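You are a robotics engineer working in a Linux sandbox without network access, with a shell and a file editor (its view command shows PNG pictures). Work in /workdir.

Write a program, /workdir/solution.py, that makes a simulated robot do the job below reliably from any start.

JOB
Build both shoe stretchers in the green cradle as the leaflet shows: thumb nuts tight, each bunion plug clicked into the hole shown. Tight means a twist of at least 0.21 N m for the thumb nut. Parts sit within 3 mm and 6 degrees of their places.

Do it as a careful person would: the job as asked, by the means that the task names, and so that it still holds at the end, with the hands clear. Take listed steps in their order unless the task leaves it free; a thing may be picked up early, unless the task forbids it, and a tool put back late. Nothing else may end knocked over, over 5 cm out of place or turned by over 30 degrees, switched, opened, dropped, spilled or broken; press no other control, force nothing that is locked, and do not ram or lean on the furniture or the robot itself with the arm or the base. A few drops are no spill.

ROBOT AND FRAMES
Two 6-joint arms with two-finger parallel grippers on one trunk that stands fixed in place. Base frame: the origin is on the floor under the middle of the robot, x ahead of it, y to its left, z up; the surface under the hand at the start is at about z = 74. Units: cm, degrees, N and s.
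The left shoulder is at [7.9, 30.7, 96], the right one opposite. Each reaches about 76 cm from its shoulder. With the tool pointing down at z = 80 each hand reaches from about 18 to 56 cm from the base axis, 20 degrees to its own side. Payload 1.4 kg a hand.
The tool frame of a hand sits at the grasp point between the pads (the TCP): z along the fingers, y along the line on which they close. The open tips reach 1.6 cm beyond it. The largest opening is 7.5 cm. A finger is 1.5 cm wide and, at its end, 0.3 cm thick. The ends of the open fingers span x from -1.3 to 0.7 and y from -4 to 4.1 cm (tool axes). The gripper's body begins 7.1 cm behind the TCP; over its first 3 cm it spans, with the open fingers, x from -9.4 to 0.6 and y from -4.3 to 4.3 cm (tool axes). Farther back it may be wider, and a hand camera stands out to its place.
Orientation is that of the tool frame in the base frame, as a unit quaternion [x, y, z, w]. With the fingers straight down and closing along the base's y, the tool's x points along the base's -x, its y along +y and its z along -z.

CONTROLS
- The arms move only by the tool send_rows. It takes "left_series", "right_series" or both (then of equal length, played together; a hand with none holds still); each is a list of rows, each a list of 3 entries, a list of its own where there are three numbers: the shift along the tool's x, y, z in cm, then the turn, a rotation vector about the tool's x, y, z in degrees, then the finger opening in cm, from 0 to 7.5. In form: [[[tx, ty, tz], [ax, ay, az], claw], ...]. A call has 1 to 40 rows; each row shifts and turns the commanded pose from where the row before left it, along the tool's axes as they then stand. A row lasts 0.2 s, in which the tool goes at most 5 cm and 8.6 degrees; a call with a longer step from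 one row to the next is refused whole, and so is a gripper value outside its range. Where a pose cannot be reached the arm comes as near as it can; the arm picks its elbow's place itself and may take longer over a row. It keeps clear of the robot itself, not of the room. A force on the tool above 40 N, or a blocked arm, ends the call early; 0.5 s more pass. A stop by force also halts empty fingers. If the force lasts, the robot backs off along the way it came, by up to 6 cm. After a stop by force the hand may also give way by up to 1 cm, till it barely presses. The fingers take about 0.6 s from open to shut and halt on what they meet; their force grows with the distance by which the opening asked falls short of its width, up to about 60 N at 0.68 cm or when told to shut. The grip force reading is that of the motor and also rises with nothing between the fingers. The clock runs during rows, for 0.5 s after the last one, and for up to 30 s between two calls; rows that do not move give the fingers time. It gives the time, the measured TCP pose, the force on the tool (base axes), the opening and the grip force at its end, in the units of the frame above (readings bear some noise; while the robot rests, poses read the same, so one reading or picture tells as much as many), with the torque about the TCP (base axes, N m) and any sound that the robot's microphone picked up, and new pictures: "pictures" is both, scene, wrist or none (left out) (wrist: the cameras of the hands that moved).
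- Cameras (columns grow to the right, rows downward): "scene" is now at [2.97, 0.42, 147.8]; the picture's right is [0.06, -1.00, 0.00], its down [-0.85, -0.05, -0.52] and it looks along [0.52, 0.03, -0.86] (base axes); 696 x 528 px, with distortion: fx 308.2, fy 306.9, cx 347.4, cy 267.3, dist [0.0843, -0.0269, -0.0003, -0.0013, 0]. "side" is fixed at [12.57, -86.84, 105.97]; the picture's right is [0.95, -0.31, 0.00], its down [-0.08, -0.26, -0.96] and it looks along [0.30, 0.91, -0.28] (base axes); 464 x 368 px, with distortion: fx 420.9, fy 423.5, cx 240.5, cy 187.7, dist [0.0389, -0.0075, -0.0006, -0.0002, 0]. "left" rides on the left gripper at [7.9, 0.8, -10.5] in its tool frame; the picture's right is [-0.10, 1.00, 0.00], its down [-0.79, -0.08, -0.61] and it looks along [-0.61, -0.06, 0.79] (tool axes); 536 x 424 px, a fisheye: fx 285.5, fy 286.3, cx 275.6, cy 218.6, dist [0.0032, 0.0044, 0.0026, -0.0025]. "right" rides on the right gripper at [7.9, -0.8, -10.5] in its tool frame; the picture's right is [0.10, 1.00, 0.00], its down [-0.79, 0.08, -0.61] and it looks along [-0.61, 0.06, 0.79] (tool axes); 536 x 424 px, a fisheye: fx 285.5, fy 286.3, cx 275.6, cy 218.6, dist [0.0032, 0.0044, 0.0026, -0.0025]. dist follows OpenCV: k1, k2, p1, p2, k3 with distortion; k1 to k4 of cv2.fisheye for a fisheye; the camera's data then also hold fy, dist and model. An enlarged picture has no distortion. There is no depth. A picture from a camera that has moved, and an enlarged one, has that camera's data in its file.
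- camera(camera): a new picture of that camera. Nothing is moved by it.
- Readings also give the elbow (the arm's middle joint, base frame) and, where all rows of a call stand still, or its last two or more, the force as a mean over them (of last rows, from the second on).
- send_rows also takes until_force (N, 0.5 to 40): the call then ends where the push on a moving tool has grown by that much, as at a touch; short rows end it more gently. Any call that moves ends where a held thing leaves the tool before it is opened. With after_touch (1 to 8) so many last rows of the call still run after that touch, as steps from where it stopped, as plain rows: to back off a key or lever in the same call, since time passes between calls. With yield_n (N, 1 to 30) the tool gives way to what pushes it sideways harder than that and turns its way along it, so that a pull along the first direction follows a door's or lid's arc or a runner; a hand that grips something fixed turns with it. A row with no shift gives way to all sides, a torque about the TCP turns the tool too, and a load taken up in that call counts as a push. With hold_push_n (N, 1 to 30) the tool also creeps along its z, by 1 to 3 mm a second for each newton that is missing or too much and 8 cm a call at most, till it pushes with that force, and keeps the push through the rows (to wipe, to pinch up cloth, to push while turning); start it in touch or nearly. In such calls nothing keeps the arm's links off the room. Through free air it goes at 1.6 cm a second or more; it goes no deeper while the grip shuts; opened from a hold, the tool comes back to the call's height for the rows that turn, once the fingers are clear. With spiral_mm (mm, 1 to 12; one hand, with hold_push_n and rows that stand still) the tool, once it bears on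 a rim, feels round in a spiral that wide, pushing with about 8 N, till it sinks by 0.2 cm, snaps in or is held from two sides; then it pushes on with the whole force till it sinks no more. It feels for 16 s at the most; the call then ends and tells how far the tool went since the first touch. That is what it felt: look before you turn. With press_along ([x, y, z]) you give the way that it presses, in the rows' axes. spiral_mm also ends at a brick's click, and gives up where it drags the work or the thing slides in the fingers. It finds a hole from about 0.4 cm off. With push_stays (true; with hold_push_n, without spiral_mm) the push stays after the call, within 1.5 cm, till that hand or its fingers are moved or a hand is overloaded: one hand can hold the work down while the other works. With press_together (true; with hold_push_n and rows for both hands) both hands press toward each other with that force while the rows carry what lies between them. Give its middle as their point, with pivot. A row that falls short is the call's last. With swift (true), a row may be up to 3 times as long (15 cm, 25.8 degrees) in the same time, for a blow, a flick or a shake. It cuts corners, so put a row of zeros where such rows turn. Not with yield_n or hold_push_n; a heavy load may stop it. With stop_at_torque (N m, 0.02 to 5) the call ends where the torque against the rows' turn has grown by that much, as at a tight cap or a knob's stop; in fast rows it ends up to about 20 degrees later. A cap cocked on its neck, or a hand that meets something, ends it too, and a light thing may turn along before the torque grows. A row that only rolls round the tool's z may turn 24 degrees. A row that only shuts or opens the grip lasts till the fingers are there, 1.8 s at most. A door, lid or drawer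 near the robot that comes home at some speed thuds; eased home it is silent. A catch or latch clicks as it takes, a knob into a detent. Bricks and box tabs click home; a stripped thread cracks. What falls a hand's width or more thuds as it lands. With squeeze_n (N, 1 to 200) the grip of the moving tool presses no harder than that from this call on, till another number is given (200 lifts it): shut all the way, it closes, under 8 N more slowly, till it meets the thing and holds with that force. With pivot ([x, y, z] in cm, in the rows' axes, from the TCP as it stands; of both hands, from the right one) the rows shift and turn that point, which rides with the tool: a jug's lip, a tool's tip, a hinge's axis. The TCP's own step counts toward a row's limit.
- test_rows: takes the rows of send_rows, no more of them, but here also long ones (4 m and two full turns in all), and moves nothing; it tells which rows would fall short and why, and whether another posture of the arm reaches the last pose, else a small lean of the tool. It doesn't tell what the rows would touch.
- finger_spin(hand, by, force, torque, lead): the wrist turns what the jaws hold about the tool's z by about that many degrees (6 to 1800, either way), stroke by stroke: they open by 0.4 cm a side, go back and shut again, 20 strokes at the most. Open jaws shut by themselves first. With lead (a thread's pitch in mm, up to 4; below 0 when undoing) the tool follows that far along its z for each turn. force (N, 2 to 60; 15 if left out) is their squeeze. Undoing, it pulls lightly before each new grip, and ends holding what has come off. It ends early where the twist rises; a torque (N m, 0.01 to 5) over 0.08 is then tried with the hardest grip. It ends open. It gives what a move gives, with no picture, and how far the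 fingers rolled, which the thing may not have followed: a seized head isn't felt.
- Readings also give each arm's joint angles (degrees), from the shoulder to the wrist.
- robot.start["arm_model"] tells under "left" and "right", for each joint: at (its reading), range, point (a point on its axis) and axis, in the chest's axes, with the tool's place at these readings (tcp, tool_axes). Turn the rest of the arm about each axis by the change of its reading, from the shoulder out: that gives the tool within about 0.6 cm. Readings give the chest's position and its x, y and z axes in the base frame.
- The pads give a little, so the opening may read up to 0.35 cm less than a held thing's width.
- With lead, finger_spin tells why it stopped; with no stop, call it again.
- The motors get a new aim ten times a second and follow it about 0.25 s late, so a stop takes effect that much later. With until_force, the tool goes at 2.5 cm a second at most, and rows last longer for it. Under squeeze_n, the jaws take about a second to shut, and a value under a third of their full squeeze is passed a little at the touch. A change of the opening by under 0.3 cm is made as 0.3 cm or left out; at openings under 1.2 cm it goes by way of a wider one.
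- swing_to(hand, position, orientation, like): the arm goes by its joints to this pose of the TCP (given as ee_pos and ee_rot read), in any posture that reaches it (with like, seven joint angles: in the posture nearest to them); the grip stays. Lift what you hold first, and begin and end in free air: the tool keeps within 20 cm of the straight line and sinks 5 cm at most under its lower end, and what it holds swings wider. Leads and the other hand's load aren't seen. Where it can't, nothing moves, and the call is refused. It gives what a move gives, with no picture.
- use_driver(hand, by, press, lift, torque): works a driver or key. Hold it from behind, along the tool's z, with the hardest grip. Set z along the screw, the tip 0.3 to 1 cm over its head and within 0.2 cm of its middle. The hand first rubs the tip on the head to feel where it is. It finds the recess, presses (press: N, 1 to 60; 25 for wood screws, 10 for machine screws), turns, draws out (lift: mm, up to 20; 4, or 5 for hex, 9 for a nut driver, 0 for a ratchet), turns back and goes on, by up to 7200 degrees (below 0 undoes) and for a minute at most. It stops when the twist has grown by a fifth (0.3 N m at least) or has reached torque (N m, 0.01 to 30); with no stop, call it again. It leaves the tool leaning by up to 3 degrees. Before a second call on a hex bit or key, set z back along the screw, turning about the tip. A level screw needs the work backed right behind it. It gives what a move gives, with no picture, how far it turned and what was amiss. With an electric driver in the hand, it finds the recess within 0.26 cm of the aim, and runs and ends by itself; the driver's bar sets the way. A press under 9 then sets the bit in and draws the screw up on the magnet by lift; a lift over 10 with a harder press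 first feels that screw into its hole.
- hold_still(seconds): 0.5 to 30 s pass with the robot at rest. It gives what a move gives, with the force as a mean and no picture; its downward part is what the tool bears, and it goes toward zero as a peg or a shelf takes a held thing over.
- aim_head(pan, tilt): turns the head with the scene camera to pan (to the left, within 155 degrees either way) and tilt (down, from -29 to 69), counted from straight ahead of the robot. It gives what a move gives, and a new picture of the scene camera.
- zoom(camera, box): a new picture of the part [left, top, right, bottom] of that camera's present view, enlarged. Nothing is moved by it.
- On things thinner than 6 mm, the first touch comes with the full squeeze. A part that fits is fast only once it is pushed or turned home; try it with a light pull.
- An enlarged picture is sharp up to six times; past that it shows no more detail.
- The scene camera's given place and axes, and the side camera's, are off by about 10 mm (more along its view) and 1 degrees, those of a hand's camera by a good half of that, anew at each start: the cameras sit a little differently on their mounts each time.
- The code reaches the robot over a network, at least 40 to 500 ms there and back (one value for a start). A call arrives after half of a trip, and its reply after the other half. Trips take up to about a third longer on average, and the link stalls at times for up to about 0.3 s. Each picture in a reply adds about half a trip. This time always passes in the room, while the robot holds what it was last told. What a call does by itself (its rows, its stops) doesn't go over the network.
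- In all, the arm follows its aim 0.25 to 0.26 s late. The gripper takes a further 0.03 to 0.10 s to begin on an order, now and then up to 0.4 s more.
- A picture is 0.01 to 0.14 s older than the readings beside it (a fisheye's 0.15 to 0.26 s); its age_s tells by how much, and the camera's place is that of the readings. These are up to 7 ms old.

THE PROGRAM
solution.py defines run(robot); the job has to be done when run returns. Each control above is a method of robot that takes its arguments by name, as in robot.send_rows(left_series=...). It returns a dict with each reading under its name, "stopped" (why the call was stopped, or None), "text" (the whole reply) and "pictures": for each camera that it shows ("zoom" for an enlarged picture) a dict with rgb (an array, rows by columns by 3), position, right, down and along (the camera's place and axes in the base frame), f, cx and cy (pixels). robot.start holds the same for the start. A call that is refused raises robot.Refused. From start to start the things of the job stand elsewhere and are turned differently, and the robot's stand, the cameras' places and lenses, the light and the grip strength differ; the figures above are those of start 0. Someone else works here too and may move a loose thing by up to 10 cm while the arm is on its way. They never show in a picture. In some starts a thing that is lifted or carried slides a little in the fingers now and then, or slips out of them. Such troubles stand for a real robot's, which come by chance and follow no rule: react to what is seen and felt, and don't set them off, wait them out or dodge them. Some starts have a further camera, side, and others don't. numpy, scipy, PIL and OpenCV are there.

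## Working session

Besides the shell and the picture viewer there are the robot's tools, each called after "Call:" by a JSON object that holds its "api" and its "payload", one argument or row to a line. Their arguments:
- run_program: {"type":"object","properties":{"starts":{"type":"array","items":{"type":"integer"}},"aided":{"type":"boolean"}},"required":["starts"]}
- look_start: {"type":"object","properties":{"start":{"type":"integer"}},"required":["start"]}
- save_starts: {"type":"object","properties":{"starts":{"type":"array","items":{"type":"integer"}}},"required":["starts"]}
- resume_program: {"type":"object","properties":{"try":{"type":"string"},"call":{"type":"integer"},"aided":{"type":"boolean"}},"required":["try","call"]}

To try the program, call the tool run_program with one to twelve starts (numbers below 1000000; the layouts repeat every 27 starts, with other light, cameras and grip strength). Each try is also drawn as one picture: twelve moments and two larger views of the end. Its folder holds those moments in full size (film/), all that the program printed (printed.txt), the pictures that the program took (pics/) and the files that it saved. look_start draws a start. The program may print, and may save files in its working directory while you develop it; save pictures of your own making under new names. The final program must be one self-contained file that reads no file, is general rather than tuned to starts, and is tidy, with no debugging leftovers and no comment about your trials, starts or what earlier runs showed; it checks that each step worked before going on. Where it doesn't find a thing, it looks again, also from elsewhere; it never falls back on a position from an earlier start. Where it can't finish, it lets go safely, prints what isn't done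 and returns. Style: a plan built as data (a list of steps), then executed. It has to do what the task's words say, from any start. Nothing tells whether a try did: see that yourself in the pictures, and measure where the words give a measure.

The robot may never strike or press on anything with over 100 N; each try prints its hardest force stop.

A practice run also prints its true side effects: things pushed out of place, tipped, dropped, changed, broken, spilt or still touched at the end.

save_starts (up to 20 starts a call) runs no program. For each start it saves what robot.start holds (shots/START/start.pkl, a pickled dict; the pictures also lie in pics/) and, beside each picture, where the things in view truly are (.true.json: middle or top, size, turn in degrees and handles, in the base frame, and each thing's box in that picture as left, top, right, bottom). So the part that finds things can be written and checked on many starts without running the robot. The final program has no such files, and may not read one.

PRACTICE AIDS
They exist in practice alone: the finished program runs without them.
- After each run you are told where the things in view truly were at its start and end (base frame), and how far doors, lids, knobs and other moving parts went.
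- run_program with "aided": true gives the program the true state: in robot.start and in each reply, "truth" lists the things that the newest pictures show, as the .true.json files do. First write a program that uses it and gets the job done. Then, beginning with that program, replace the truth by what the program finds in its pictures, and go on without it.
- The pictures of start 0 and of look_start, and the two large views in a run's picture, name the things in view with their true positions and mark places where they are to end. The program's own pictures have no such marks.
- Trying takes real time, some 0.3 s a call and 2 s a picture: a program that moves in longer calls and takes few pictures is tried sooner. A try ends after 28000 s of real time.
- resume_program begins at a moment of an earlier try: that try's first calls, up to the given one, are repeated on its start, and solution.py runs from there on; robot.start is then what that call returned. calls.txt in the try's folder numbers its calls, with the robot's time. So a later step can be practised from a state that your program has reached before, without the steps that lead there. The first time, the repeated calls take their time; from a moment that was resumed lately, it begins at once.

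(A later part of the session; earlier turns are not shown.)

Call:
{"api": "run_program", "payload": {
  "starts": [17,18,19,20,21,22,23,24,25,26,10,4]
}}

```text
start 17: the program ran to its end; ended at 1948 s after 1118 calls; force stops 0; side effects: none; picture: runs/045_start17/film.png
truly, at the start (base frame, cm): stretcher spindle middle [50.0, 28.0, 78.1], turned 0.0 degrees; left beech toe half middle [58.1, 43.9, 76.7], turned 0.0 degrees; right beech toe half middle [58.1, 36.2, 76.7], turned 0.0 degrees; beech heel block middle [37.4, 37.0, 76.3], turned 131.0 degrees; stretcher spindle middle [50.0, -9.0, 78.1], turned 0.0 degrees; left cedar toe half middle [58.1, -17.1, 76.7], turned 0.0 degrees; right cedar toe half middle [58.1, -24.8, 76.7], turned 0.0 degrees; cedar heel block middle [33.5, -22.7, 76.3], turned 47.0 degrees; thumb nut middle [48.3, 42.2, 75.8], turned -141.0 degrees; thumb nut middle [34.2, -15.0, 75.8], turned -171.0 degrees; small bunion plug middle [63.8, 50.3, 75.7], turned 93.0 degrees; small bunion plug middle [65.7, 30.0, 75.7], turned -170.0 degrees; small bunion plug middle [49.1, -17.2, 75.7], turned 120.0 degrees; small bunion plug middle [70.2, -32.9, 74.8], turned -11.0 degrees; large bunion plug middle [41.2, 45.1, 76.0], turned -60.0 degrees; large bunion plug middle [43.4, -24.0, 76.0], turned 142.0 degrees
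truly, at the end (base frame, cm): stretcher spindle middle [49.0, 15.8, 79.5], turned 0.0 degrees; left beech toe half middle [59.0, 18.4, 78.7], turned 0.0 degrees; right beech toe half middle [59.0, 13.2, 78.7], turned -1.0 degrees; beech heel block middle [41.1, 15.8, 79.9], turned 0.0 degrees; stretcher spindle middle [49.0, 3.3, 79.5], turned 0.0 degrees; left cedar toe half middle [59.1, 5.8, 78.7], turned 0.0 degrees; right cedar toe half middle [59.0, 0.7, 78.7], turned -1.0 degrees; cedar heel block middle [41.2, 3.3, 79.9], turned 0.0 degrees; thumb nut middle [41.1, 15.8, 82.2], turned 16.0 degrees; thumb nut middle [41.1, 3.4, 82.2], turned 105.0 degrees; small bunion plug middle [54.0, 13.7, 80.7], turned 136.0 degrees; small bunion plug middle [62.6, 17.9, 79.8], turned 94.0 degrees; small bunion plug middle [62.6, 5.4, 79.8], turned -138.0 degrees; small bunion plug middle [54.0, 1.2, 80.7], turned -15.0 degrees; large bunion plug middle [59.2, 17.9, 79.8], turned -109.0 degrees; large bunion plug middle [59.2, 1.1, 79.8], turned 166.0 degrees
Both shoe stretchers are built.

start 18: the program ran to its end; ended at 3719 s after 2023 calls; force stops 0; side effects: none; picture: runs/045_start18/film.png
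truly, at the start (base frame, cm): stretcher spindle middle [50.0, 33.0, 78.1], turned 0.0 degrees; left beech toe half middle [58.1, 48.9, 76.7], turned 0.0 degrees; right beech toe half middle [58.1, 41.2, 76.7], turned 0.0 degrees; beech heel block middle [33.8, 42.3, 76.3], turned 6.0 degrees; stretcher spindle middle [50.0, -4.0, 78.1], turned 0.0 degrees; left cedar toe half middle [58.1, -12.1, 76.7], turned 0.0 degrees; right cedar toe half middle [58.1, -19.8, 76.7], turned 0.0 degrees; cedar heel block middle [41.9, -16.9, 76.3], turned 105.0 degrees; thumb nut middle [55.9, 59.4, 75.2], turned -11.0 degrees; thumb nut middle [36.3, -24.1, 75.8], turned 98.0 degrees; small bunion plug middle [35.7, 50.8, 75.7], turned 46.0 degrees; small bunion plug middle [43.5, 58.2, 75.7], turned 79.0 degrees; small bunion plug middle [31.1, -19.2, 74.8], turned -160.0 degrees; small bunion plug middle [35.8, -18.1, 75.7], turned 149.0 degrees; large bunion plug middle [47.0, 49.6, 76.0], turned 78.0 degrees; large bunion plug middle [33.0, -14.0, 76.0], turned 56.0 degrees
truly, at the end (base frame, cm): stretcher spindle middle [49.2, 20.6, 79.5], turned 0.0 degrees; left beech toe half middle [59.3, 23.2, 78.7], turned 0.0 degrees; right beech toe half middle [59.3, 18.1, 78.7], turned 0.0 degrees; beech heel block middle [41.4, 20.7, 79.9], turned -4.0 degrees; stretcher spindle middle [49.2, 8.3, 79.5], turned 0.0 degrees; left cedar toe half middle [59.4, 10.8, 78.7], turned 0.0 degrees; right cedar toe half middle [59.4, 5.7, 78.7], turned 1.0 degrees; cedar heel block middle [41.5, 8.4, 79.9], turned -3.0 degrees; thumb nut middle [45.1, 46.7, 76.3], turned 180.0 degrees; thumb nut middle [41.3, 20.6, 82.2], turned 132.0 degrees; small bunion plug middle [35.8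, 50.8, 75.7], turned 46.0 degrees; small bunion plug middle [43.6, 58.2, 75.7], turned 79.0 degrees; small bunion plug middle [31.1, -19.2, 74.8], turned -160.0 degrees; small bunion plug middle [35.8, -18.0, 75.7], turned 148.0 degrees; large bunion plug middle [47.2, 50.4, 76.0], turned 77.0 degrees; large bunion plug middle [33.1, -14.0, 76.0], turned 56.0 degrees
beech spindle: the hand does not get to the spindle
beech spindle: the hand does not get to the spindle
beech spindle: the hand does not get to the spindle
beech spindle: the hand does not get to the spindle
beech spindle: the hand does not get to the spindle
beech heel block: the hand does not get to the beech heel block
beech heel block: the hand does not get to the beech heel block
beech heel block: the hand does not get to the beech heel block
beech heel block: the hand does not get to the beech heel block
beech thumb nut: the left arm stopped: stopped in row 2 (left hand): the held thing left the tool; the commanded pose is now the measured one
beech thumb nut: the left arm stopped: stopped in row 15 (left hand): the held thing left the tool; the commanded pose is now the measured one
beech thumb nut: the left arm stopped: stopped in row 10 (left hand): the held thing left the tool; the commanded pose is now the measured one
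beech thumb nut: the left arm stopped: stopped in row 1 (left hand): the held thing left the tool; the commanded pose is now the measured one
beech thumb nut: the left arm stopped: stopped in row 19 (left hand): the held thing left the tool; the commanded pose is now the measured one
beech thumb nut: the left arm stopped: stopped in row 23 (left hand): the held thing left the tool; the commanded pose is now the measured one
beech thumb nut: the left arm stopped: stopped in row 10 (left hand): the held thing left the tool; the commanded pose is now the measured one
beech thumb nut: the left arm stopped: stopped in row 2 (left hand): the held thing left the tool; the commanded pose is now the measured one
cedar thumb nut: the hand does not get to the thumb nut
cedar thumb nut: the hand does not get to the thumb nut
cedar thumb nut: the thumb nut does not go in
cedar thumb nut: the thumb nut does not go in
cedar thumb nut: the hand does not get to the thumb nut
cedar thumb nut: the thumb nut does not go in
cedar thumb nut: the hand does not get to the thumb nut
cedar thumb nut: the thumb nut does not go in
Not done: beech thumb nut; cedar thumb nut; small bunion plug in the left beech toe half; small bunion plug in the left cedar toe half; small bunion plug in the right beech toe half; small bunion plug in the right cedar toe half; large bunion plug in the left beech toe half; large bunion plug in the right cedar toe half; large bunion plug in the left cedar toe half

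start 19: the program ran to its end; ended at 2240 s after 1154 calls; force stops 0; side effects: none; picture: runs/045_start19/film.png
truly, at the start (base frame, cm): stretcher spindle middle [40.0, 23.0, 78.1], turned 0.0 degrees; left beech toe half middle [48.1, 38.9, 76.7], turned 0.0 degrees; right beech toe half middle [48.1, 31.2, 76.7], turned 0.0 degrees; beech heel block middle [25.2, 44.8, 76.3], turned -89.0 degrees; stretcher spindle middle [40.0, -14.0, 78.1], turned 0.0 degrees; left cedar toe half middle [48.1, -22.1, 76.7], turned 0.0 degrees; right cedar toe half middle [48.1, -29.8, 76.7], turned 0.0 degrees; cedar heel block middle [52.4, -41.1, 76.0], turned 93.0 degrees; thumb nut middle [23.2, 28.1, 75.8], turned -18.0 degrees; thumb nut middle [28.8, -23.6, 75.8], turned 116.0 degrees; small bunion plug middle [33.0, 42.7, 75.7], turned -90.0 degrees; small bunion plug middle [51.0, 47.8, 75.7], turned -171.0 degrees; small bunion plug middle [31.7, -49.1, 74.8], turned 98.0 degrees; small bunion plug middle [38.5, -26.8, 75.7], turned 51.0 degrees; large bunion plug middle [42.9, 48.2, 76.0], turned -126.0 degrees; large bunion plug middle [21.1, -31.9, 75.1], turned -108.0 degrees
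truly, at the end (base frame, cm): stretcher spindle middle [39.0, 10.7, 79.5], turned 0.0 degrees; left beech toe half middle [49.1, 13.3, 78.7], turned 0.0 degrees; right beech toe half middle [49.1, 8.1, 78.7], turned -1.0 degrees; beech heel block middle [31.1, 10.8, 79.9], turned -1.0 degrees; stretcher spindle middle [39.0, -1.7, 79.5], turned 0.0 degrees; left cedar toe half middle [49.1, 0.8, 78.7], turned 1.0 degrees; right cedar toe half middle [49.0, -4.3, 78.7], turned 0.0 degrees; cedar heel block middle [31.2, -1.7, 79.9], turned 1.0 degrees; thumb nut middle [31.1, 10.8, 82.2], turned 147.0 degrees; thumb nut middle [31.1, -1.7, 82.2], turned 129.0 degrees; small bunion plug middle [44.0, 8.6, 80.7], turned 63.0 degrees; small bunion plug middle [44.0, -3.8, 80.7], turned -131.0 degrees; small bunion plug middle [52.6, 0.4, 79.8], turned 140.0 degrees; small bunion plug middle [52.7, 12.8, 79.8], turned 93.0 degrees; large bunion plug middle [49.3, 12.8, 79.8], turned 160.0 degrees; large bunion plug middle [44.0, 0.3, 80.7], turned 109.0 degrees
Both shoe stretchers are built.

start 20: the program ran to its end; ended at 2263 s after 1207 calls; force stops 0; side effects: none; picture: runs/045_start20/film.png
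truly, at the start (base frame, cm): stretcher spindle middle [55.0, 38.0, 78.1], turned 0.0 degrees; left beech toe half middle [63.1, 53.9, 76.7], turned 0.0 degrees; right beech toe half middle [63.1, 46.2, 76.7], turned 0.0 degrees; beech heel block middle [41.2, 51.4, 76.3], turned -92.0 degrees; stretcher spindle middle [55.0, 1.0, 78.1], turned 0.0 degrees; left cedar toe half middle [63.1, -7.1, 76.7], turned 0.0 degrees; right cedar toe half middle [63.1, -14.8, 76.7], turned 0.0 degrees; cedar heel block middle [47.2, -7.5, 76.3], turned -12.0 degrees; thumb nut middle [39.0, 57.6, 75.8], turned 168.0 degrees; thumb nut middle [39.7, -18.6, 75.8], turned 4.0 degrees; small bunion plug middle [54.1, 45.0, 75.7], turned -118.0 degrees; small bunion plug middle [41.9, 63.4, 75.7], turned -5.0 degrees; small bunion plug middle [38.9, -2.4, 75.7], turned -4.0 degrees; small bunion plug middle [71.5, 4.2, 75.7], turned -42.0 degrees; large bunion plug middle [70.0, 58.5, 76.0], turned 36.0 degrees; large bunion plug middle [36.4, 4.6, 75.1], turned -80.0 degrees
truly, at the end (base frame, cm): stretcher spindle middle [53.9, 25.7, 79.5], turned 0.0 degrees; left beech toe half middle [64.0, 28.2, 78.7], turned -1.0 degrees; right beech toe half middle [64.0, 23.1, 78.7], turned 0.0 degrees; beech heel block middle [46.1, 25.8, 79.9], turned 0.0 degrees; stretcher spindle middle [53.9, 13.3, 79.5], turned 0.0 degrees; left cedar toe half middle [64.1, 15.8, 78.7], turned -1.0 degrees; right cedar toe half middle [64.0, 10.7, 78.7], turned -1.0 degrees; cedar heel block middle [46.1, 13.4, 79.9], turned -1.0 degrees; thumb nut middle [46.0, 25.8, 82.2], turned 97.0 degrees; thumb nut middle [46.0, 13.4, 82.2], turned -75.0 degrees; small bunion plug middle [67.6,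 27.7, 79.8], turned 142.0 degrees; small bunion plug middle [59.0, 23.6, 80.7], turned 114.0 degrees; small bunion plug middle [67.6, 15.3, 79.8], turned -135.0 degrees; small bunion plug middle [71.4, 4.2, 75.7], turned -132.0 degrees; large bunion plug middle [70.0, 58.5, 76.0], turned 36.0 degrees; large bunion plug middle [36.4, 4.6, 75.1], turned -80.0 degrees
cedar spindle: a part has been moved
cedar thumb nut: the left arm stopped: stopped in row 7 (left hand): the held thing left the tool; the commanded pose is now the measured one
cedar thumb nut: the left arm stopped: stopped in row 6 (left hand): the held thing left the tool; the commanded pose is now the measured one
small bunion plug in the left cedar toe half: the left arm stopped: stopped in row 14 (left hand): the held thing left the tool; the commanded pose is now the measured one
small bunion plug in the right cedar toe half: found no free way for the left hand
small bunion plug in the right cedar toe half: found no free way for the left hand
small bunion plug in the right cedar toe half: found no free way for the left hand
small bunion plug in the right cedar toe half: found no free way for the left hand
small bunion plug in the right cedar toe half: found no free way for the left hand
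small bunion plug in the right cedar toe half: found no free way for the left hand
small bunion plug in the right cedar toe half: found no free way for the left hand
small bunion plug in the right cedar toe half: found no free way for the left hand
Not done: small bunion plug in the right cedar toe half; large bunion plug in the left beech toe half; large bunion plug in the right cedar toe half; large bunion plug in the left cedar toe half

start 21: the program ran to its end; ended at 2423 s after 1364 calls; force stops 0; side effects: none; picture: runs/045_start21/film.png
truly, at the start (base frame, cm): stretcher spindle middle [45.0, 23.0, 78.1], turned 0.0 degrees; left beech toe half middle [53.1, 38.9, 76.7], turned 0.0 degrees; right beech toe half middle [53.1, 31.1, 76.7], turned 0.0 degrees; beech heel block middle [41.3, 38.0, 76.3], turned 112.0 degrees; stretcher spindle middle [45.0, -14.0, 78.1], turned 0.0 degrees; left cedar toe half middle [53.1, -22.1, 76.7], turned 0.0 degrees; right cedar toe half middle [53.1, -29.9, 76.7], turned 0.0 degrees; cedar heel block middle [32.7, -22.9, 76.3], turned 105.0 degrees; thumb nut middle [26.2, 42.1, 75.4], turned 93.0 degrees; thumb nut middle [54.4, -41.0, 74.9], turned -165.0 degrees; small bunion plug middle [28.0, 33.9, 75.7], turned -113.0 degrees; small bunion plug middle [50.7, 49.9, 74.8], turned 169.0 degrees; small bunion plug middle [40.1, -39.0, 75.7], turned 145.0 degrees; small bunion plug middle [28.8, -38.5, 75.7], turned -165.0 degrees; large bunion plug middle [34.2, 49.9, 75.1], turned -55.0 degrees; large bunion plug middle [40.7, -23.9, 76.0], turned -159.0 degrees
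truly, at the end (base frame, cm): stretcher spindle middle [44.1, 10.8, 79.5], turned 0.0 degrees; left beech toe half middle [54.2, 13.3, 78.7], turned 0.0 degrees; right beech toe half middle [54.2, 8.1, 78.7], turned -1.0 degrees; beech heel block middle [36.3, 10.8, 79.9], turned 0.0 degrees; stretcher spindle middle [44.0, -1.7, 79.5], turned 0.0 degrees; left cedar toe half middle [54.1, 0.9, 78.7], turned -1.0 degrees; right cedar toe half middle [54.1, -4.2, 78.7], turned 0.0 degrees; cedar heel block middle [36.2, -1.7, 79.9], turned 0.0 degrees; thumb nut middle [36.2, 10.8, 82.2], turned 177.0 degrees; thumb nut middle [36.1, -1.7, 82.2], turned -130.0 degrees; small bunion plug middle [57.8, 12.9, 79.8], turned 79.0 degrees; small bunion plug middle [49.1, -3.8, 80.7], turned -23.0 degrees; small bunion plug middle [49.1, 8.7, 80.7], turned -105.0 degrees; small bunion plug middle [57.7, 0.4, 79.8], turned -111.0 degrees; large bunion plug middle [49.1, 0.5, 80.7], turned -165.0 degrees; large bunion plug middle [54.4, 12.9, 79.8], turned -119.0 degrees
cedar thumb nut: the hand does not get to the thumb nut
large bunion plug in the left beech toe half: the hand does not get to the large bunion plug
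large bunion plug in the left beech toe half: the large bunion plug has not come to its place
Both shoe stretchers are built.

start 22: the program ran to its end; ended at 2193 s after 1289 calls; force stops 0; side effects: none; picture: runs/045_start22/film.png
truly, at the start (base frame, cm): stretcher spindle middle [50.0, 38.0, 78.1], turned 0.0 degrees; left beech toe half middle [58.1, 53.9, 76.7], turned 0.0 degrees; right beech toe half middle [58.1, 46.2, 76.7], turned 0.0 degrees; beech heel block middle [43.7, 49.8, 76.3], turned 10.0 degrees; stretcher spindle middle [50.0, 1.0, 78.1], turned 0.0 degrees; left cedar toe half middle [58.1, -7.1, 76.7], turned 0.0 degrees; right cedar toe half middle [58.1, -14.8, 76.7], turned 0.0 degrees; cedar heel block middle [33.8, -24.4, 76.3], turned 118.0 degrees; thumb nut middle [41.6, 57.0, 75.8], turned 111.0 degrees; thumb nut middle [31.5, -3.4, 75.0], turned 44.0 degrees; small bunion plug middle [31.5, 40.9, 75.1], turned 170.0 degrees; small bunion plug middle [54.9, 65.4, 74.8], turned 97.0 degrees; small bunion plug middle [39.9, -4.2, 75.7], turned -166.0 degrees; small bunion plug middle [46.5, -17.9, 75.7], turned -82.0 degrees; large bunion plug middle [62.0, 62.8, 76.0], turned -125.0 degrees; large bunion plug middle [53.8, -24.3, 76.0], turned 29.0 degrees
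truly, at the end (base frame, cm): stretcher spindle middle [49.0, 25.7, 79.5], turned 0.0 degrees; left beech toe half middle [59.2, 28.2, 78.7], turned -1.0 degrees; right beech toe half middle [59.1, 23.1, 78.7], turned 0.0 degrees; beech heel block middle [41.2, 25.8, 79.9], turned -1.0 degrees; stretcher spindle middle [49.1, 13.3, 79.5], turned 0.0 degrees; left cedar toe half middle [59.2, 15.8, 78.7], turned 0.0 degrees; right cedar toe half middle [59.2, 10.6, 78.7], turned 0.0 degrees; cedar heel block middle [41.3, 13.4, 79.9], turned -1.0 degrees; thumb nut middle [41.1, 25.7, 82.2], turned 105.0 degrees; thumb nut middle [41.2, 13.3, 82.2], turned 87.0 degrees; small bunion plug middle [54.1, 23.5, 80.7], turned 164.0 degrees; small bunion plug middle [54.2, 11.1, 80.7], turned 7.0 degrees; small bunion plug middle [62.7, 27.7, 79.8], turned 135.0 degrees; small bunion plug middle [62.7, 15.3, 79.8], turned -157.0 degrees; large bunion plug middle [54.1, 15.4, 80.7], turned 174.0 degrees; large bunion plug middle [59.3, 27.8, 79.8], turned -89.0 degrees
Both shoe stretchers are built.

start 23: the program ran to its end; ended at 2152 s after 1228 calls; force stops 0; side effects: none; picture: runs/045_start23/film.png
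truly, at the start (base frame, cm): stretcher spindle middle [45.0, 28.0, 78.1], turned 0.0 degrees; left beech toe half middle [53.1, 43.9, 76.7], turned 0.0 degrees; right beech toe half middle [53.1, 36.2, 76.7], turned 0.0 degrees; beech heel block middle [28.1, 36.7, 76.3], turned 175.0 degrees; stretcher spindle middle [45.0, -9.0, 78.1], turned 0.0 degrees; left cedar toe half middle [53.1, -17.1, 76.7], turned 0.0 degrees; right cedar toe half middle [53.1, -24.8, 76.7], turned 0.0 degrees; cedar heel block middle [28.4, -32.7, 76.3], turned 4.0 degrees; thumb nut middle [26.4, 53.7, 75.0], turned 65.0 degrees; thumb nut middle [33.5, -21.6, 75.8], turned -45.0 degrees; small bunion plug middle [58.0, 49.3, 75.7], turned -163.0 degrees; small bunion plug middle [62.7, 33.2, 75.7], turned 161.0 degrees; small bunion plug middle [63.2, -31.3, 75.7], turned 165.0 degrees; small bunion plug middle [47.7, -33.7, 75.7], turned 116.0 degrees; large bunion plug middle [32.7, 49.7, 76.0], turned -106.0 degrees; large bunion plug middle [30.8, -16.8, 76.0], turned -91.0 degrees
truly, at the end (base frame, cm): stretcher spindle middle [43.9, 15.7, 79.5], turned 0.0 degrees; left beech toe half middle [54.0, 18.3, 78.7], turned 0.0 degrees; right beech toe half middle [54.0, 13.1, 78.7], turned 0.0 degrees; beech heel block middle [36.1, 15.7, 79.9], turned -1.0 degrees; stretcher spindle middle [44.0, 3.3, 79.5], turned 0.0 degrees; left cedar toe half middle [54.1, 5.9, 78.7], turned -1.0 degrees; right cedar toe half middle [54.2, 0.7, 78.7], turned -1.0 degrees; cedar heel block middle [36.2, 3.4, 79.9], turned 0.0 degrees; thumb nut middle [36.1, 3.4, 82.2], turned 70.0 degrees; thumb nut middle [36.0, 15.8, 82.2], turned -89.0 degrees; small bunion plug middle [49.1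, 1.2, 80.7], turned -123.0 degrees; small bunion plug middle [57.6, 17.9, 79.8], turned 80.0 degrees; small bunion plug middle [57.6, 5.3, 79.8], turned -78.0 degrees; small bunion plug middle [49.0, 13.6, 80.7], turned 64.0 degrees; large bunion plug middle [54.2, 17.9, 79.8], turned -106.0 degrees; large bunion plug middle [54.3, 1.2, 79.8], turned -56.0 degrees
Both shoe stretchers are built.

start 24: the program ran to its end; ended at 2171 s after 1260 calls; force stops 0; side effects: none; picture: runs/045_start24/film.png
truly, at the start (base frame, cm): stretcher spindle middle [50.0, 43.0, 78.1], turned 0.0 degrees; left beech toe half middle [58.1, 58.9, 76.7], turned 0.0 degrees; right beech toe half middle [58.1, 51.2, 76.7], turned 0.0 degrees; beech heel block middle [43.1, 53.5, 76.3], turned 0.0 degrees; stretcher spindle middle [50.0, 6.0, 78.1], turned 0.0 degrees; left cedar toe half middle [58.1, -2.1, 76.7], turned 0.0 degrees; right cedar toe half middle [58.1, -9.8, 76.7], turned 0.0 degrees; cedar heel block middle [36.3, -4.5, 76.3], turned -174.0 degrees; thumb nut middle [44.3, 59.2, 75.8], turned 90.0 degrees; thumb nut middle [34.0, -18.2, 75.8], turned -62.0 degrees; small bunion plug middle [37.1, 69.9, 74.8], turned -171.0 degrees; small bunion plug middle [38.0, 59.9, 75.7], turned 133.0 degrees; small bunion plug middle [31.2, 12.3, 74.8], turned -51.0 degrees; small bunion plug middle [67.9, -7.5, 75.7], turned -90.0 degrees; large bunion plug middle [35.0, 53.1, 76.0], turned 79.0 degrees; large bunion plug middle [66.4, -15.2, 76.0], turned -96.0 degrees
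truly, at the end (base frame, cm): stretcher spindle middle [49.0, 30.7, 79.5], turned 0.0 degrees; left beech toe half middle [59.1, 33.2, 78.7], turned -1.0 degrees; right beech toe half middle [59.0, 28.0, 78.7], turned 0.0 degrees; beech heel block middle [41.2, 30.7, 79.9], turned 0.0 degrees; stretcher spindle middle [49.0, 18.3, 79.5], turned 0.0 degrees; left cedar toe half middle [59.1, 20.8, 78.7], turned 0.0 degrees; right cedar toe half middle [59.1, 15.7, 78.7], turned 0.0 degrees; cedar heel block middle [41.2, 18.3, 79.9], turned 0.0 degrees; thumb nut middle [41.1, 30.8, 82.2], turned -1.0 degrees; thumb nut middle [41.1, 18.4, 82.2], turned -118.0 degrees; small bunion plug middle [54.0, 28.5, 80.7], turned 99.0 degrees; small bunion plug middle [62.6, 32.7, 79.8], turned 145.0 degrees; small bunion plug middle [54.1, 16.2, 80.7], turned 129.0 degrees; small bunion plug middle [62.7, 20.3, 79.8], turned 167.0 degrees; large bunion plug middle [59.2, 32.8, 79.8], turned 28.0 degrees; large bunion plug middle [54.1, 20.4, 80.7], turned 158.0 degrees
beech thumb nut: the thumb nut is not where it was
Both shoe stretchers are built.

start 25: the program ran to its end; ended at 2849 s after 1703 calls; force stops 0; side effects: none; picture: runs/045_start25/film.png
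truly, at the start (base frame, cm): stretcher spindle middle [45.0, 28.0, 78.1], turned 0.0 degrees; left beech toe half middle [53.1, 43.9, 76.7], turned 0.0 degrees; right beech toe half middle [53.1, 36.1, 76.7], turned 0.0 degrees; beech heel block middle [28.6, 37.6, 76.3], turned -6.0 degrees; stretcher spindle middle [45.0, -9.0, 78.1], turned 0.0 degrees; left cedar toe half middle [53.1, -17.1, 76.7], turned 0.0 degrees; right cedar toe half middle [53.1, -24.9, 76.7], turned 0.0 degrees; cedar heel block middle [38.1, -19.5, 76.3], turned 0.0 degrees; thumb nut middle [29.4, 54.7, 75.0], turned -142.0 degrees; thumb nut middle [26.7, -16.9, 75.3], turned 25.0 degrees; small bunion plug middle [29.0, 48.9, 75.7], turned 4.0 degrees; small bunion plug middle [33.0, 44.0, 75.7], turned 73.0 degrees; small bunion plug middle [26.4, -24.2, 74.8], turned -73.0 degrees; small bunion plug middle [37.3, -26.6, 75.7], turned -178.0 degrees; large bunion plug middle [42.0, 33.9, 76.0], turned 167.0 degrees; large bunion plug middle [46.9, -33.3, 75.8], turned 75.0 degrees
truly, at the end (base frame, cm): stretcher spindle middle [44.0, 15.7, 79.5], turned 0.0 degrees; left beech toe half middle [54.0, 18.3, 78.7], turned 0.0 degrees; right beech toe half middle [54.0, 13.1, 78.7], turned 1.0 degrees; beech heel block middle [36.1, 15.8, 79.9], turned 0.0 degrees; stretcher spindle middle [44.0, 3.3, 79.5], turned 0.0 degrees; left cedar toe half middle [54.1, 5.8, 78.7], turned 1.0 degrees; right cedar toe half middle [54.1, 0.7, 78.7], turned 0.0 degrees; cedar heel block middle [36.2, 3.2, 79.9], turned 0.0 degrees; thumb nut middle [36.1, 3.3, 82.2], turned 18.0 degrees; thumb nut middle [36.1, 15.8, 82.2], turned 85.0 degrees; small bunion plug middle [49.0, 13.5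, 80.7], turned 97.0 degrees; small bunion plug middle [57.6, 17.8, 79.8], turned 93.0 degrees; small bunion plug middle [49.0, 1.2, 80.7], turned -168.0 degrees; small bunion plug middle [57.6, 5.4, 79.8], turned -102.0 degrees; large bunion plug middle [54.2, 17.8, 79.8], turned 155.0 degrees; large bunion plug middle [49.0, 5.3, 80.7], turned 171.0 degrees
right beech toe half: the right beech toe half is not where it was
small bunion plug in the right cedar toe half: the hand does not get to the small bunion plug
small bunion plug in the right cedar toe half: the hand does not get to the small bunion plug
large bunion plug in the left cedar toe half: the large bunion plug does not go in
large bunion plug in the left cedar toe half: the right arm stopped: stopped in row 7 (right hand): the held thing left the tool; the commanded pose is now the measured one
Both shoe stretchers are built.

start 26: the program ran to its end; ended at 2440 s after 1212 calls; force stops 0; side effects: none; picture: runs/045_start26/film.png
truly, at the start (base frame, cm): stretcher spindle middle [40.0, 43.0, 78.1], turned 0.0 degrees; left beech toe half middle [48.1, 58.9, 76.7], turned 0.0 degrees; right beech toe half middle [48.1, 51.2, 76.7], turned 0.0 degrees; beech heel block middle [34.3, 51.4, 76.3], turned -4.0 degrees; stretcher spindle middle [40.0, 6.0, 78.1], turned 0.0 degrees; left cedar toe half middle [48.1, -2.1, 76.7], turned 0.0 degrees; right cedar toe half middle [48.1, -9.8, 76.7], turned 0.0 degrees; cedar heel block middle [34.4, -6.5, 76.3], turned 9.0 degrees; thumb nut middle [26.9, 50.2, 75.8], turned -101.0 degrees; thumb nut middle [24.3, -1.7, 75.8], turned -142.0 degrees; small bunion plug middle [32.6, 70.3, 75.1], turned -76.0 degrees;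 small bunion plug middle [24.2, 65.8, 75.7], turned 103.0 degrees; small bunion plug middle [58.1, 4.0, 75.7], turned -130.0 degrees; small bunion plug middle [60.5, -18.0, 74.8], turned -20.0 degrees; large bunion plug middle [27.6, 55.9, 76.0], turned 158.0 degrees; large bunion plug middle [25.1, -19.1, 76.0], turned 87.0 degrees
truly, at the end (base frame, cm): stretcher spindle middle [38.9, 30.7, 79.5], turned 0.0 degrees; left beech toe half middle [49.0, 33.3, 78.7], turned -1.0 degrees; right beech toe half middle [49.0, 28.1, 78.7], turned 0.0 degrees; beech heel block middle [31.1, 30.7, 79.9], turned 0.0 degrees; stretcher spindle middle [38.9, 18.3, 79.5], turned 0.0 degrees; left cedar toe half middle [49.0, 21.0, 78.7], turned 1.0 degrees; right cedar toe half middle [49.0, 15.8, 78.7], turned -1.0 degrees; cedar heel block middle [31.1, 18.4, 79.9], turned 0.0 degrees; thumb nut middle [31.0, 30.8, 82.2], turned 163.0 degrees; thumb nut middle [31.0, 18.3, 82.2], turned -75.0 degrees; small bunion plug middle [52.6, 32.7, 79.8], turned 133.0 degrees; small bunion plug middle [43.9, 28.6, 80.7], turned 92.0 degrees; small bunion plug middle [52.5, 20.6, 79.8], turned -113.0 degrees; small bunion plug middle [43.9, 16.3, 80.7], turned 114.0 degrees; large bunion plug middle [49.2, 32.8, 79.8], turned 90.0 degrees; large bunion plug middle [43.9, 20.4, 80.7], turned 48.0 degrees
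Both shoe stretchers are built.

start 10: the program ran to its end; ended at 2371 s after 1173 calls; force stops 0; side effects: none; picture: runs/045_start10/film.png
truly, at the start (base frame, cm): stretcher spindle middle [50.0, 23.0, 78.1], turned 0.0 degrees; left beech toe half middle [58.1, 38.9, 76.7], turned 0.0 degrees; right beech toe half middle [58.1, 31.2, 76.7], turned 0.0 degrees; beech heel block middle [38.2, 34.9, 76.3], turned 129.0 degrees; stretcher spindle middle [49.7, -13.8, 78.1], turned -178.0 degrees; left cedar toe half middle [58.1, -22.1, 76.7], turned 0.0 degrees; right cedar toe half middle [58.1, -29.8, 76.7], turned 0.0 degrees; cedar heel block middle [43.1, -24.5, 76.3], turned 0.0 degrees; thumb nut middle [50.1, 48.0, 75.8], turned 67.0 degrees; thumb nut middle [35.5, -36.0, 75.8], turned 68.0 degrees; small bunion plug middle [60.9, 48.1, 75.7], turned -138.0 degrees; small bunion plug middle [64.1, 43.3, 75.7], turned -92.0 degrees; small bunion plug middle [68.1, -39.0, 75.7], turned 142.0 degrees; small bunion plug middle [35.2, -29.6, 75.7], turned 120.0 degrees; large bunion plug middle [32.7, 46.1, 76.0], turned 57.0 degrees; large bunion plug middle [39.7, -30.0, 76.0], turned -15.0 degrees
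truly, at the end (base frame, cm): stretcher spindle middle [49.0, 10.7, 79.5], turned 0.0 degrees; left beech toe half middle [59.2, 13.2, 78.7], turned 0.0 degrees; right beech toe half middle [59.0, 8.0, 78.7], turned -1.0 degrees; beech heel block middle [41.2, 10.8, 79.9], turned 0.0 degrees; stretcher spindle middle [49.0, -1.7, 79.5], turned 0.0 degrees; left cedar toe half middle [59.1, 0.8, 78.7], turned 0.0 degrees; right cedar toe half middle [59.0, -4.4, 78.7], turned 0.0 degrees; cedar heel block middle [41.2, -1.7, 79.9], turned 0.0 degrees; thumb nut middle [41.1, 10.8, 82.2], turned -50.0 degrees; thumb nut middle [41.1, -1.6, 82.2], turned 32.0 degrees; small bunion plug middle [54.0, -3.9, 80.7], turned -116.0 degrees; small bunion plug middle [54.0, 8.6, 80.7], turned 77.0 degrees; small bunion plug middle [62.7, 0.4, 79.8], turned -97.0 degrees; small bunion plug middle [62.7, 12.8, 79.8], turned 158.0 degrees; large bunion plug middle [59.3, 12.8, 79.8], turned -4.0 degrees; large bunion plug middle [59.2, -3.9, 79.8], turned -6.0 degrees
left beech toe half: the left beech toe half is not where it was
Both shoe stretchers are built.

start 4: the program ran to its end; ended at 2355 s after 1216 calls; force stops 0; side effects: none; picture: runs/045_start4/film.png
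truly, at the start (base frame, cm): stretcher spindle middle [50.0, 38.0, 78.1], turned 0.0 degrees; left beech toe half middle [58.1, 53.9, 76.7], turned 0.0 degrees; right beech toe half middle [58.1, 46.2, 76.7], turned 0.0 degrees; beech heel block middle [36.8, 49.0, 76.3], turned 101.0 degrees; stretcher spindle middle [50.0, 1.0, 78.1], turned 0.0 degrees; left cedar toe half middle [58.1, -7.1, 76.7], turned 0.0 degrees; right cedar toe half middle [58.1, -14.8, 76.7], turned 0.0 degrees; cedar heel block middle [35.9, -23.9, 76.3], turned 132.0 degrees; thumb nut middle [32.9, 59.4, 75.8], turned 44.0 degrees; thumb nut middle [69.5, -8.5, 75.0], turned -179.0 degrees; small bunion plug middle [31.2, 43.9, 74.8], turned 147.0 degrees; small bunion plug middle [36.4, 64.5, 74.8], turned -171.0 degrees; small bunion plug middle [33.1, -12.7, 75.7], turned 46.0 degrees; small bunion plug middle [43.7, -27.2, 74.8], turned 64.0 degrees; large bunion plug middle [44.4, 63.1, 76.0], turned -18.0 degrees; large bunion plug middle [36.4, -6.8, 76.0], turned -146.0 degrees
truly, at the end (base frame, cm): stretcher spindle middle [49.0, 25.7, 79.5], turned 0.0 degrees; left beech toe half middle [59.1, 28.2, 78.7], turned -2.0 degrees; right beech toe half middle [59.1, 23.1, 78.7], turned -1.0 degrees; beech heel block middle [41.1, 25.8, 79.9], turned 0.0 degrees; stretcher spindle middle [48.9, 13.4, 79.5], turned 0.0 degrees; left cedar toe half middle [59.0, 15.9, 78.7], turned 0.0 degrees; right cedar toe half middle [59.0, 10.8, 78.7], turned 0.0 degrees; cedar heel block middle [41.1, 13.4, 79.9], turned 0.0 degrees; thumb nut middle [41.1, 25.8, 82.2], turned -90.0 degrees; thumb nut middle [41.0, 13.4, 82.2], turned 150.0 degrees; small bunion plug middle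 [62.7, 27.7, 79.8], turned 126.0 degrees; small bunion plug middle [54.0, 11.3, 80.7], turned -124.0 degrees; small bunion plug middle [62.6, 15.5, 79.8], turned -150.0 degrees; small bunion plug middle [54.1, 23.6, 80.7], turned -49.0 degrees; large bunion plug middle [54.0, 15.4, 80.7], turned -93.0 degrees; large bunion plug middle [59.3, 27.8, 79.8], turned -139.0 degrees
cedar spindle: the spindle is not where it was
Both shoe stretchers are built.
```

```bash
cd /workdir; ./sx 045_start18 | cut -c1-330; grep -h "peak MB" runs/045_*/dev.txt
```

```text
v [34 NOTE lengthen right -0.2] v [44 NOTE lengthen left 0.7] 
[45] beech spindle: fl(t0 p0.1 10/10) 
    [61] !! Trouble the hand does not get to the spindle | pick < bring < do < attempt
    
[68] beech spindle: fl(t1 p0.3 15/15) 
    [84] !! Trouble the hand does not get to the spindle | pick < bring < do < attempt
    
[91] beech spindle: fl(t0 p0.3 5/5) 
    [107] !! Trouble the hand does not get to the spindle | pick < bring < do < attempt
    
[114] beech spindle: fl(t1 p0.5 20/20) 
    [130] !! Trouble the hand does not get to the spindle | pick < bring < do < attempt
    
[137] beech spindle: fl(t0 p0.8 25/25) 
    [153] !! Trouble the hand does not get to the spindle | pick < bring < do < attempt
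    
[160] beech spindle: fl(t0 p0.9 10/10) vvvv go(m0.53 0.05,-0.05) 
[262] cedar spindle: fl(t0 p3.1 35/35) v go(m0.54 0.09,-0.02) 
[299] left beech: fl(t1 p4.7 20/20) vv go(m0.83 0.19,0.13) 
[350] right beech: fl(t0 p4.6 20/20) v go(m0.82 0.05,0.09) 
[386] left cedar: Sr(t0 p10.4 30/30)  down(m0.84) fl(t0 p5.3 25/25) v go(m0.77 0.09,0.06) 
[435] right cedar: fr(t0 p9.9 45/45) v go(m0.78 0.08,-0.) 
[475] beech heel block: fl(t0 p0.3 15/15)  [480 NOTE forgot large bunion p [-3.55 35.02  1.16] tilt 164.0 yaw  -80.6 m] 
    [493] !! Trouble the hand does not get to the beech heel block | pick < bring < do < attempt
    
[500] beech heel block: fl(t0 p0.1 10/10) 
    [516] !! Trouble the hand does not get to the beech heel block | pick < bring < do < attempt
    
[523] beech heel block: fl(t0 p0.5 20/20)  [526 NOTE forgot large bunion p [-3.68 35.04  0.96] tilt  39.0 yaw  -36.0 m] 
    [539] !! Trouble the hand does not get to the beech heel block | pick < bring < do < attempt
    
[546] beech heel block: fl(t0 p0.8 25/25)  [549 NOTE forgot large bunion p [-3.64 34.99  0.96] tilt  38.9 yaw  -35.7 m] 
    [562] !! Trouble the hand does not get to the beech heel block | pick < bring < do < attempt
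    
[569] beech heel block: fl(t0 p1.0 15/15) vv go(m0.78 0.06,-0.04) 
[626] cedar heel block: fr(t0 p1.6 30/30) vvvv go(m0.78 0.1,-0.01) 
[695] beech thumb nut: fr(t0 p5.4 45/45) v go(m0.82 0.03,0.6)  .54:.09 .48:-.07 .46:.01 .39:.13 [778 stopped send_rows stopped in row 2 (left hand): the held thing left th] 
    [778] !! Trouble the left arm stopped: stopped in row 2 (left hand): the held thing left the tool; the commanded pose is now the measured one | follow < stroke < scre
    
[784] beech thumb nut:  .18:.04 [798 stopped send_rows stopped in row 15 (left hand): the held thing left t] 
    [798] !! Trouble the left arm stopped: stopped in row 15 (left hand): the held thing left the tool; the commanded pose is now the measured one | follow < stroke < scr
    
[804] beech thumb nut:  .14:-.02 [818 stopped send_rows stopped in row 10 (left hand): the held thing left t] 
    [818] !! Trouble the left arm stopped: stopped in row 10 (left hand): the held thing left the tool; the commanded pose is now the measured one | follow < stroke < scr
    
[824] beech thumb nut:  .07:.23 .08:.18 [858 stopped send_rows stopped in row 1 (left hand): the held thing left th] 
    [858] !! Trouble the left arm stopped: stopped in row 1 (left hand): the held thing left the tool; the commanded pose is now the measured one | follow < stroke < scre
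    
[864] beech thumb nut:  .03:.02 [890 stopped send_rows stopped in row 19 (left hand): the held thing left t] 
    [890] !! Trouble the left arm stopped: stopped in row 19 (left hand): the held thing left the tool; the commanded pose is now the measured one | follow < stroke < scr
    
[896] beech thumb nut:  .07:.12 [922 stopped send_rows stopped in row 23 (left hand): the held thing left t] 
    [922] !! Trouble the left arm stopped: stopped in row 23 (left hand): the held thing left the tool; the commanded pose is now the measured one | follow < stroke < scr
    
[928] beech thumb nut:  [941 stopped send_rows stopped in row 10 (left hand): the held thing left t] 
    [941] !! Trouble the left arm stopped: stopped in row 10 (left hand): the held thing left the tool; the commanded pose is now the measured one | follow < stroke < scr
    
[947] beech thumb nut:  [956 stopped send_rows stopped in row 2 (left hand): the held thing left th] 
    [956] !! Trouble the left arm stopped: stopped in row 2 (left hand): the held thing left the tool; the commanded pose is now the measured one | follow < stroke < scre
    
[956] cedar thumb nut: fl(t43 p9.5 17/60) 
    [980] !! Trouble the hand does not get to the thumb nut | pick < bring < do < attempt
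    
[987] cedar thumb nut: Sl(t42 p11.0 40/10)  down(m0.66) fl(t91 p2.7 36/55) 
    [1041] !! Trouble the hand does not get to the thumb nut | pick < bring < do < attempt
    
[1048] cedar thumb nut: fl(t91 p2.7 41/50) vvvvvvvvvvvv
    [1249] !! Trouble the thumb nut does not go in | insert < bring < do < attempt
     down(m0.82) 
[1264] cedar thumb nut: fl(t91 p2.6 36/55) vvvvvvvvvvvv
    [1480] !! Trouble the thumb nut does not go in | insert < bring < do < attempt
     down(m0.84) 
[1495] cedar thumb nut: fl(t90 p2.6 35/55) 
    [1519] !! Trouble the hand does not get to the thumb nut | pick < bring < do < attempt
    
[1526] cedar thumb nut: fl(t90 p2.7 40/50) vvvvvvvvvvvv
    [1752] !! Trouble the thumb nut does not go in | insert < bring < do < attempt
     down(m0.84) 
[1767] cedar thumb nut: fl(t90 p2.6 36/55) 
    [1791] !! Trouble the hand does not get to the thumb nut | pick < bring < do < attempt
    
[1798] cedar thumb nut: fl(t90 p2.7 40/50) vvvvvvvvvvvv
    [2008] !! Trouble the thumb nut does not go in | insert < bring < do < attempt
     down(m0.82) 
[2023] END: 
[2023] peak MB 341 cpu 215: 
[1173] ===== peak MB 675 cpu 169
[1118] ===== peak MB 341 cpu 158
[2023] ===== peak MB 341 cpu 215
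[1154] ===== peak MB 869 cpu 181
[1207] ===== peak MB 879 cpu 291
[1364] ===== peak MB 879 cpu 205
[1289] ===== peak MB 868 cpu 230
[1228] ===== peak MB 887 cpu 208
[1260] ===== peak MB 887 cpu 198
[1703] ===== peak MB 868 cpu 282
[1212] ===== peak MB 885 cpu 216
[1216] ===== peak MB 345 cpu 192
```

```bash
cd /workdir && ./sx 045_start20 | cut -c1-330
```

```text
v [34 NOTE lengthen right 0.49] v [44 NOTE lengthen left 0.17] 
[45] beech spindle: fl(t0 p0.5 20/20) v go(m0.50 0.13,-0.02) 
[87] cedar spindle: fl(t0 p3.1 35/35)  [90 NOTE forgot cedar heel blo [ -8.31 -26.94   1.4 ] tilt   0.1 yaw  -11.] 
    [90] !! Trouble a part has been moved | pick < bring < do < attempt
    
[97] cedar spindle: fl(t0 p3.2 40/40) vvv go(m0.60 0.15,0.07) 
[164] left beech: fl(t0 p6.6 35/35) v go(m0.82 0.09,0.05) 
[200] right beech: fl(t0 p5.5 30/30) v go(m0.83 0.03,0.07) 
[228] left cedar: Sr(t1 p12.9 45/45)  down(m0.79) fl(t0 p6.0 30/30) v go(m0.77 0.13,0.07) 
[293] right cedar: Sr(t0 p13.2 40/40)  down(m0.77) fl(t0 p7.3 35/35) v go(m0.78 0.08,0.03) 
[351] beech heel block: fl(t1 p2.8 1/0) v go(m0.74 0.05,0.02) 
[389] cedar heel block: fl(t0 p1.5 30/30) vvv go(m0.72 0.08,0.07) 
[454] beech thumb nut: fl(t0 p0.0 1/0) v go(m0.84 0.04,0.5)  .52:.00 .49:.00 .40:-.03 .34:-.03 .31:-.05 .25:-.01 .21:.01 .15:.00 .08:-.01 .01:.08 -.03:.32 -.02:.34
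[590] cedar thumb nut: fl(t0 p4.0 40/40)  [618 stopped send_rows stopped in row 7 (left hand): the held thing left th] 
    [618] !! Trouble the left arm stopped: stopped in row 7 (left hand): the held thing left the tool; the commanded pose is now the measured one | follow < lift < pick <
    
[625] cedar thumb nut: fl(t0 p3.5 35/35)  [649 stopped send_rows stopped in row 6 (left hand): the held thing left th] 
    [649] !! Trouble the left arm stopped: stopped in row 6 (left hand): the held thing left the tool; the commanded pose is now the measured one | follow < lift < pick <
    
[656] cedar thumb nut: fl(t0 p3.4 35/35) v go(m0.84 0.02,0.61)  .58:-.05 .53:-.04 .47:-.02 .39:.01 .29:.06 .25:.03 .19:.04 .13:.04 .06:.04 .01:.41 .06:.36
[781] small left beech: Sl(t91 p17.5 16/15)  down(m0.81) fl(t91 p9.4 31/60) v 10 16 <snap> 22 go(m0.81 0.05,-0.01) 
[849] small left cedar: Sl(t91 p20.0 9/10)  down(m0.78) fl(t91 p13.4 31/60)  [902 stopped send_rows stopped in row 14 (left hand): the held thing left t]  <thud>
    [902] !! Trouble the left arm stopped: stopped in row 14 (left hand): the held thing left the tool; the commanded pose is now the measured one | follow < travel < ins
    
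[909] small left cedar: fl(t91 p12.3 31/60) v 10 16 <snap> 22 go(m0.84 0.05,-0.05) 
[949] small right beech: Sl(t91 p12.2 14/15)  down(m0.72) fl(t91 p7.5 51/40) v 10 16 22 go(m0.84 0.11,0.24) v 10 16 <snap> 22
[1052] small right cedar: Sl(t90 p59.6 52/25) 
    [1065] !! Trouble found no free way for the left hand | route < travel < pick < bring < do < attempt
    
[1072] small right cedar: Sl(t90 p58.1 55/45) 
    [1085] !! Trouble found no free way for the left hand | route < travel < pick < bring < do < attempt
    
[1092] small right cedar: Sl(t90 p59.6 55/45) 
    [1105] !! Trouble found no free way for the left hand | route < travel < pick < bring < do < attempt
    
[1112] small right cedar: Sl(t90 p60.3 53/30) 
    [1125] !! Trouble found no free way for the left hand | route < travel < pick < bring < do < attempt
    
[1132] small right cedar: Sl(t90 p61.6 55/45) 
    [1145] !! Trouble found no free way for the left hand | route < travel < pick < bring < do < attempt
    
[1152] small right cedar: Sl(t90 p62.1 52/25) 
    [1165] !! Trouble found no free way for the left hand | route < travel < pick < bring < do < attempt
    
[1172] small right cedar: Sl(t90 p62.2 53/30) 
    [1185] !! Trouble found no free way for the left hand | route < travel < pick < bring < do < attempt
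    
[1192] small right cedar: Sl(t90 p63.5 55/45) 
    [1205] !! Trouble found no free way for the left hand | route < travel < pick < bring < do < attempt
    
[1207] END: 
[1207] peak MB 879 cpu 291: 
```

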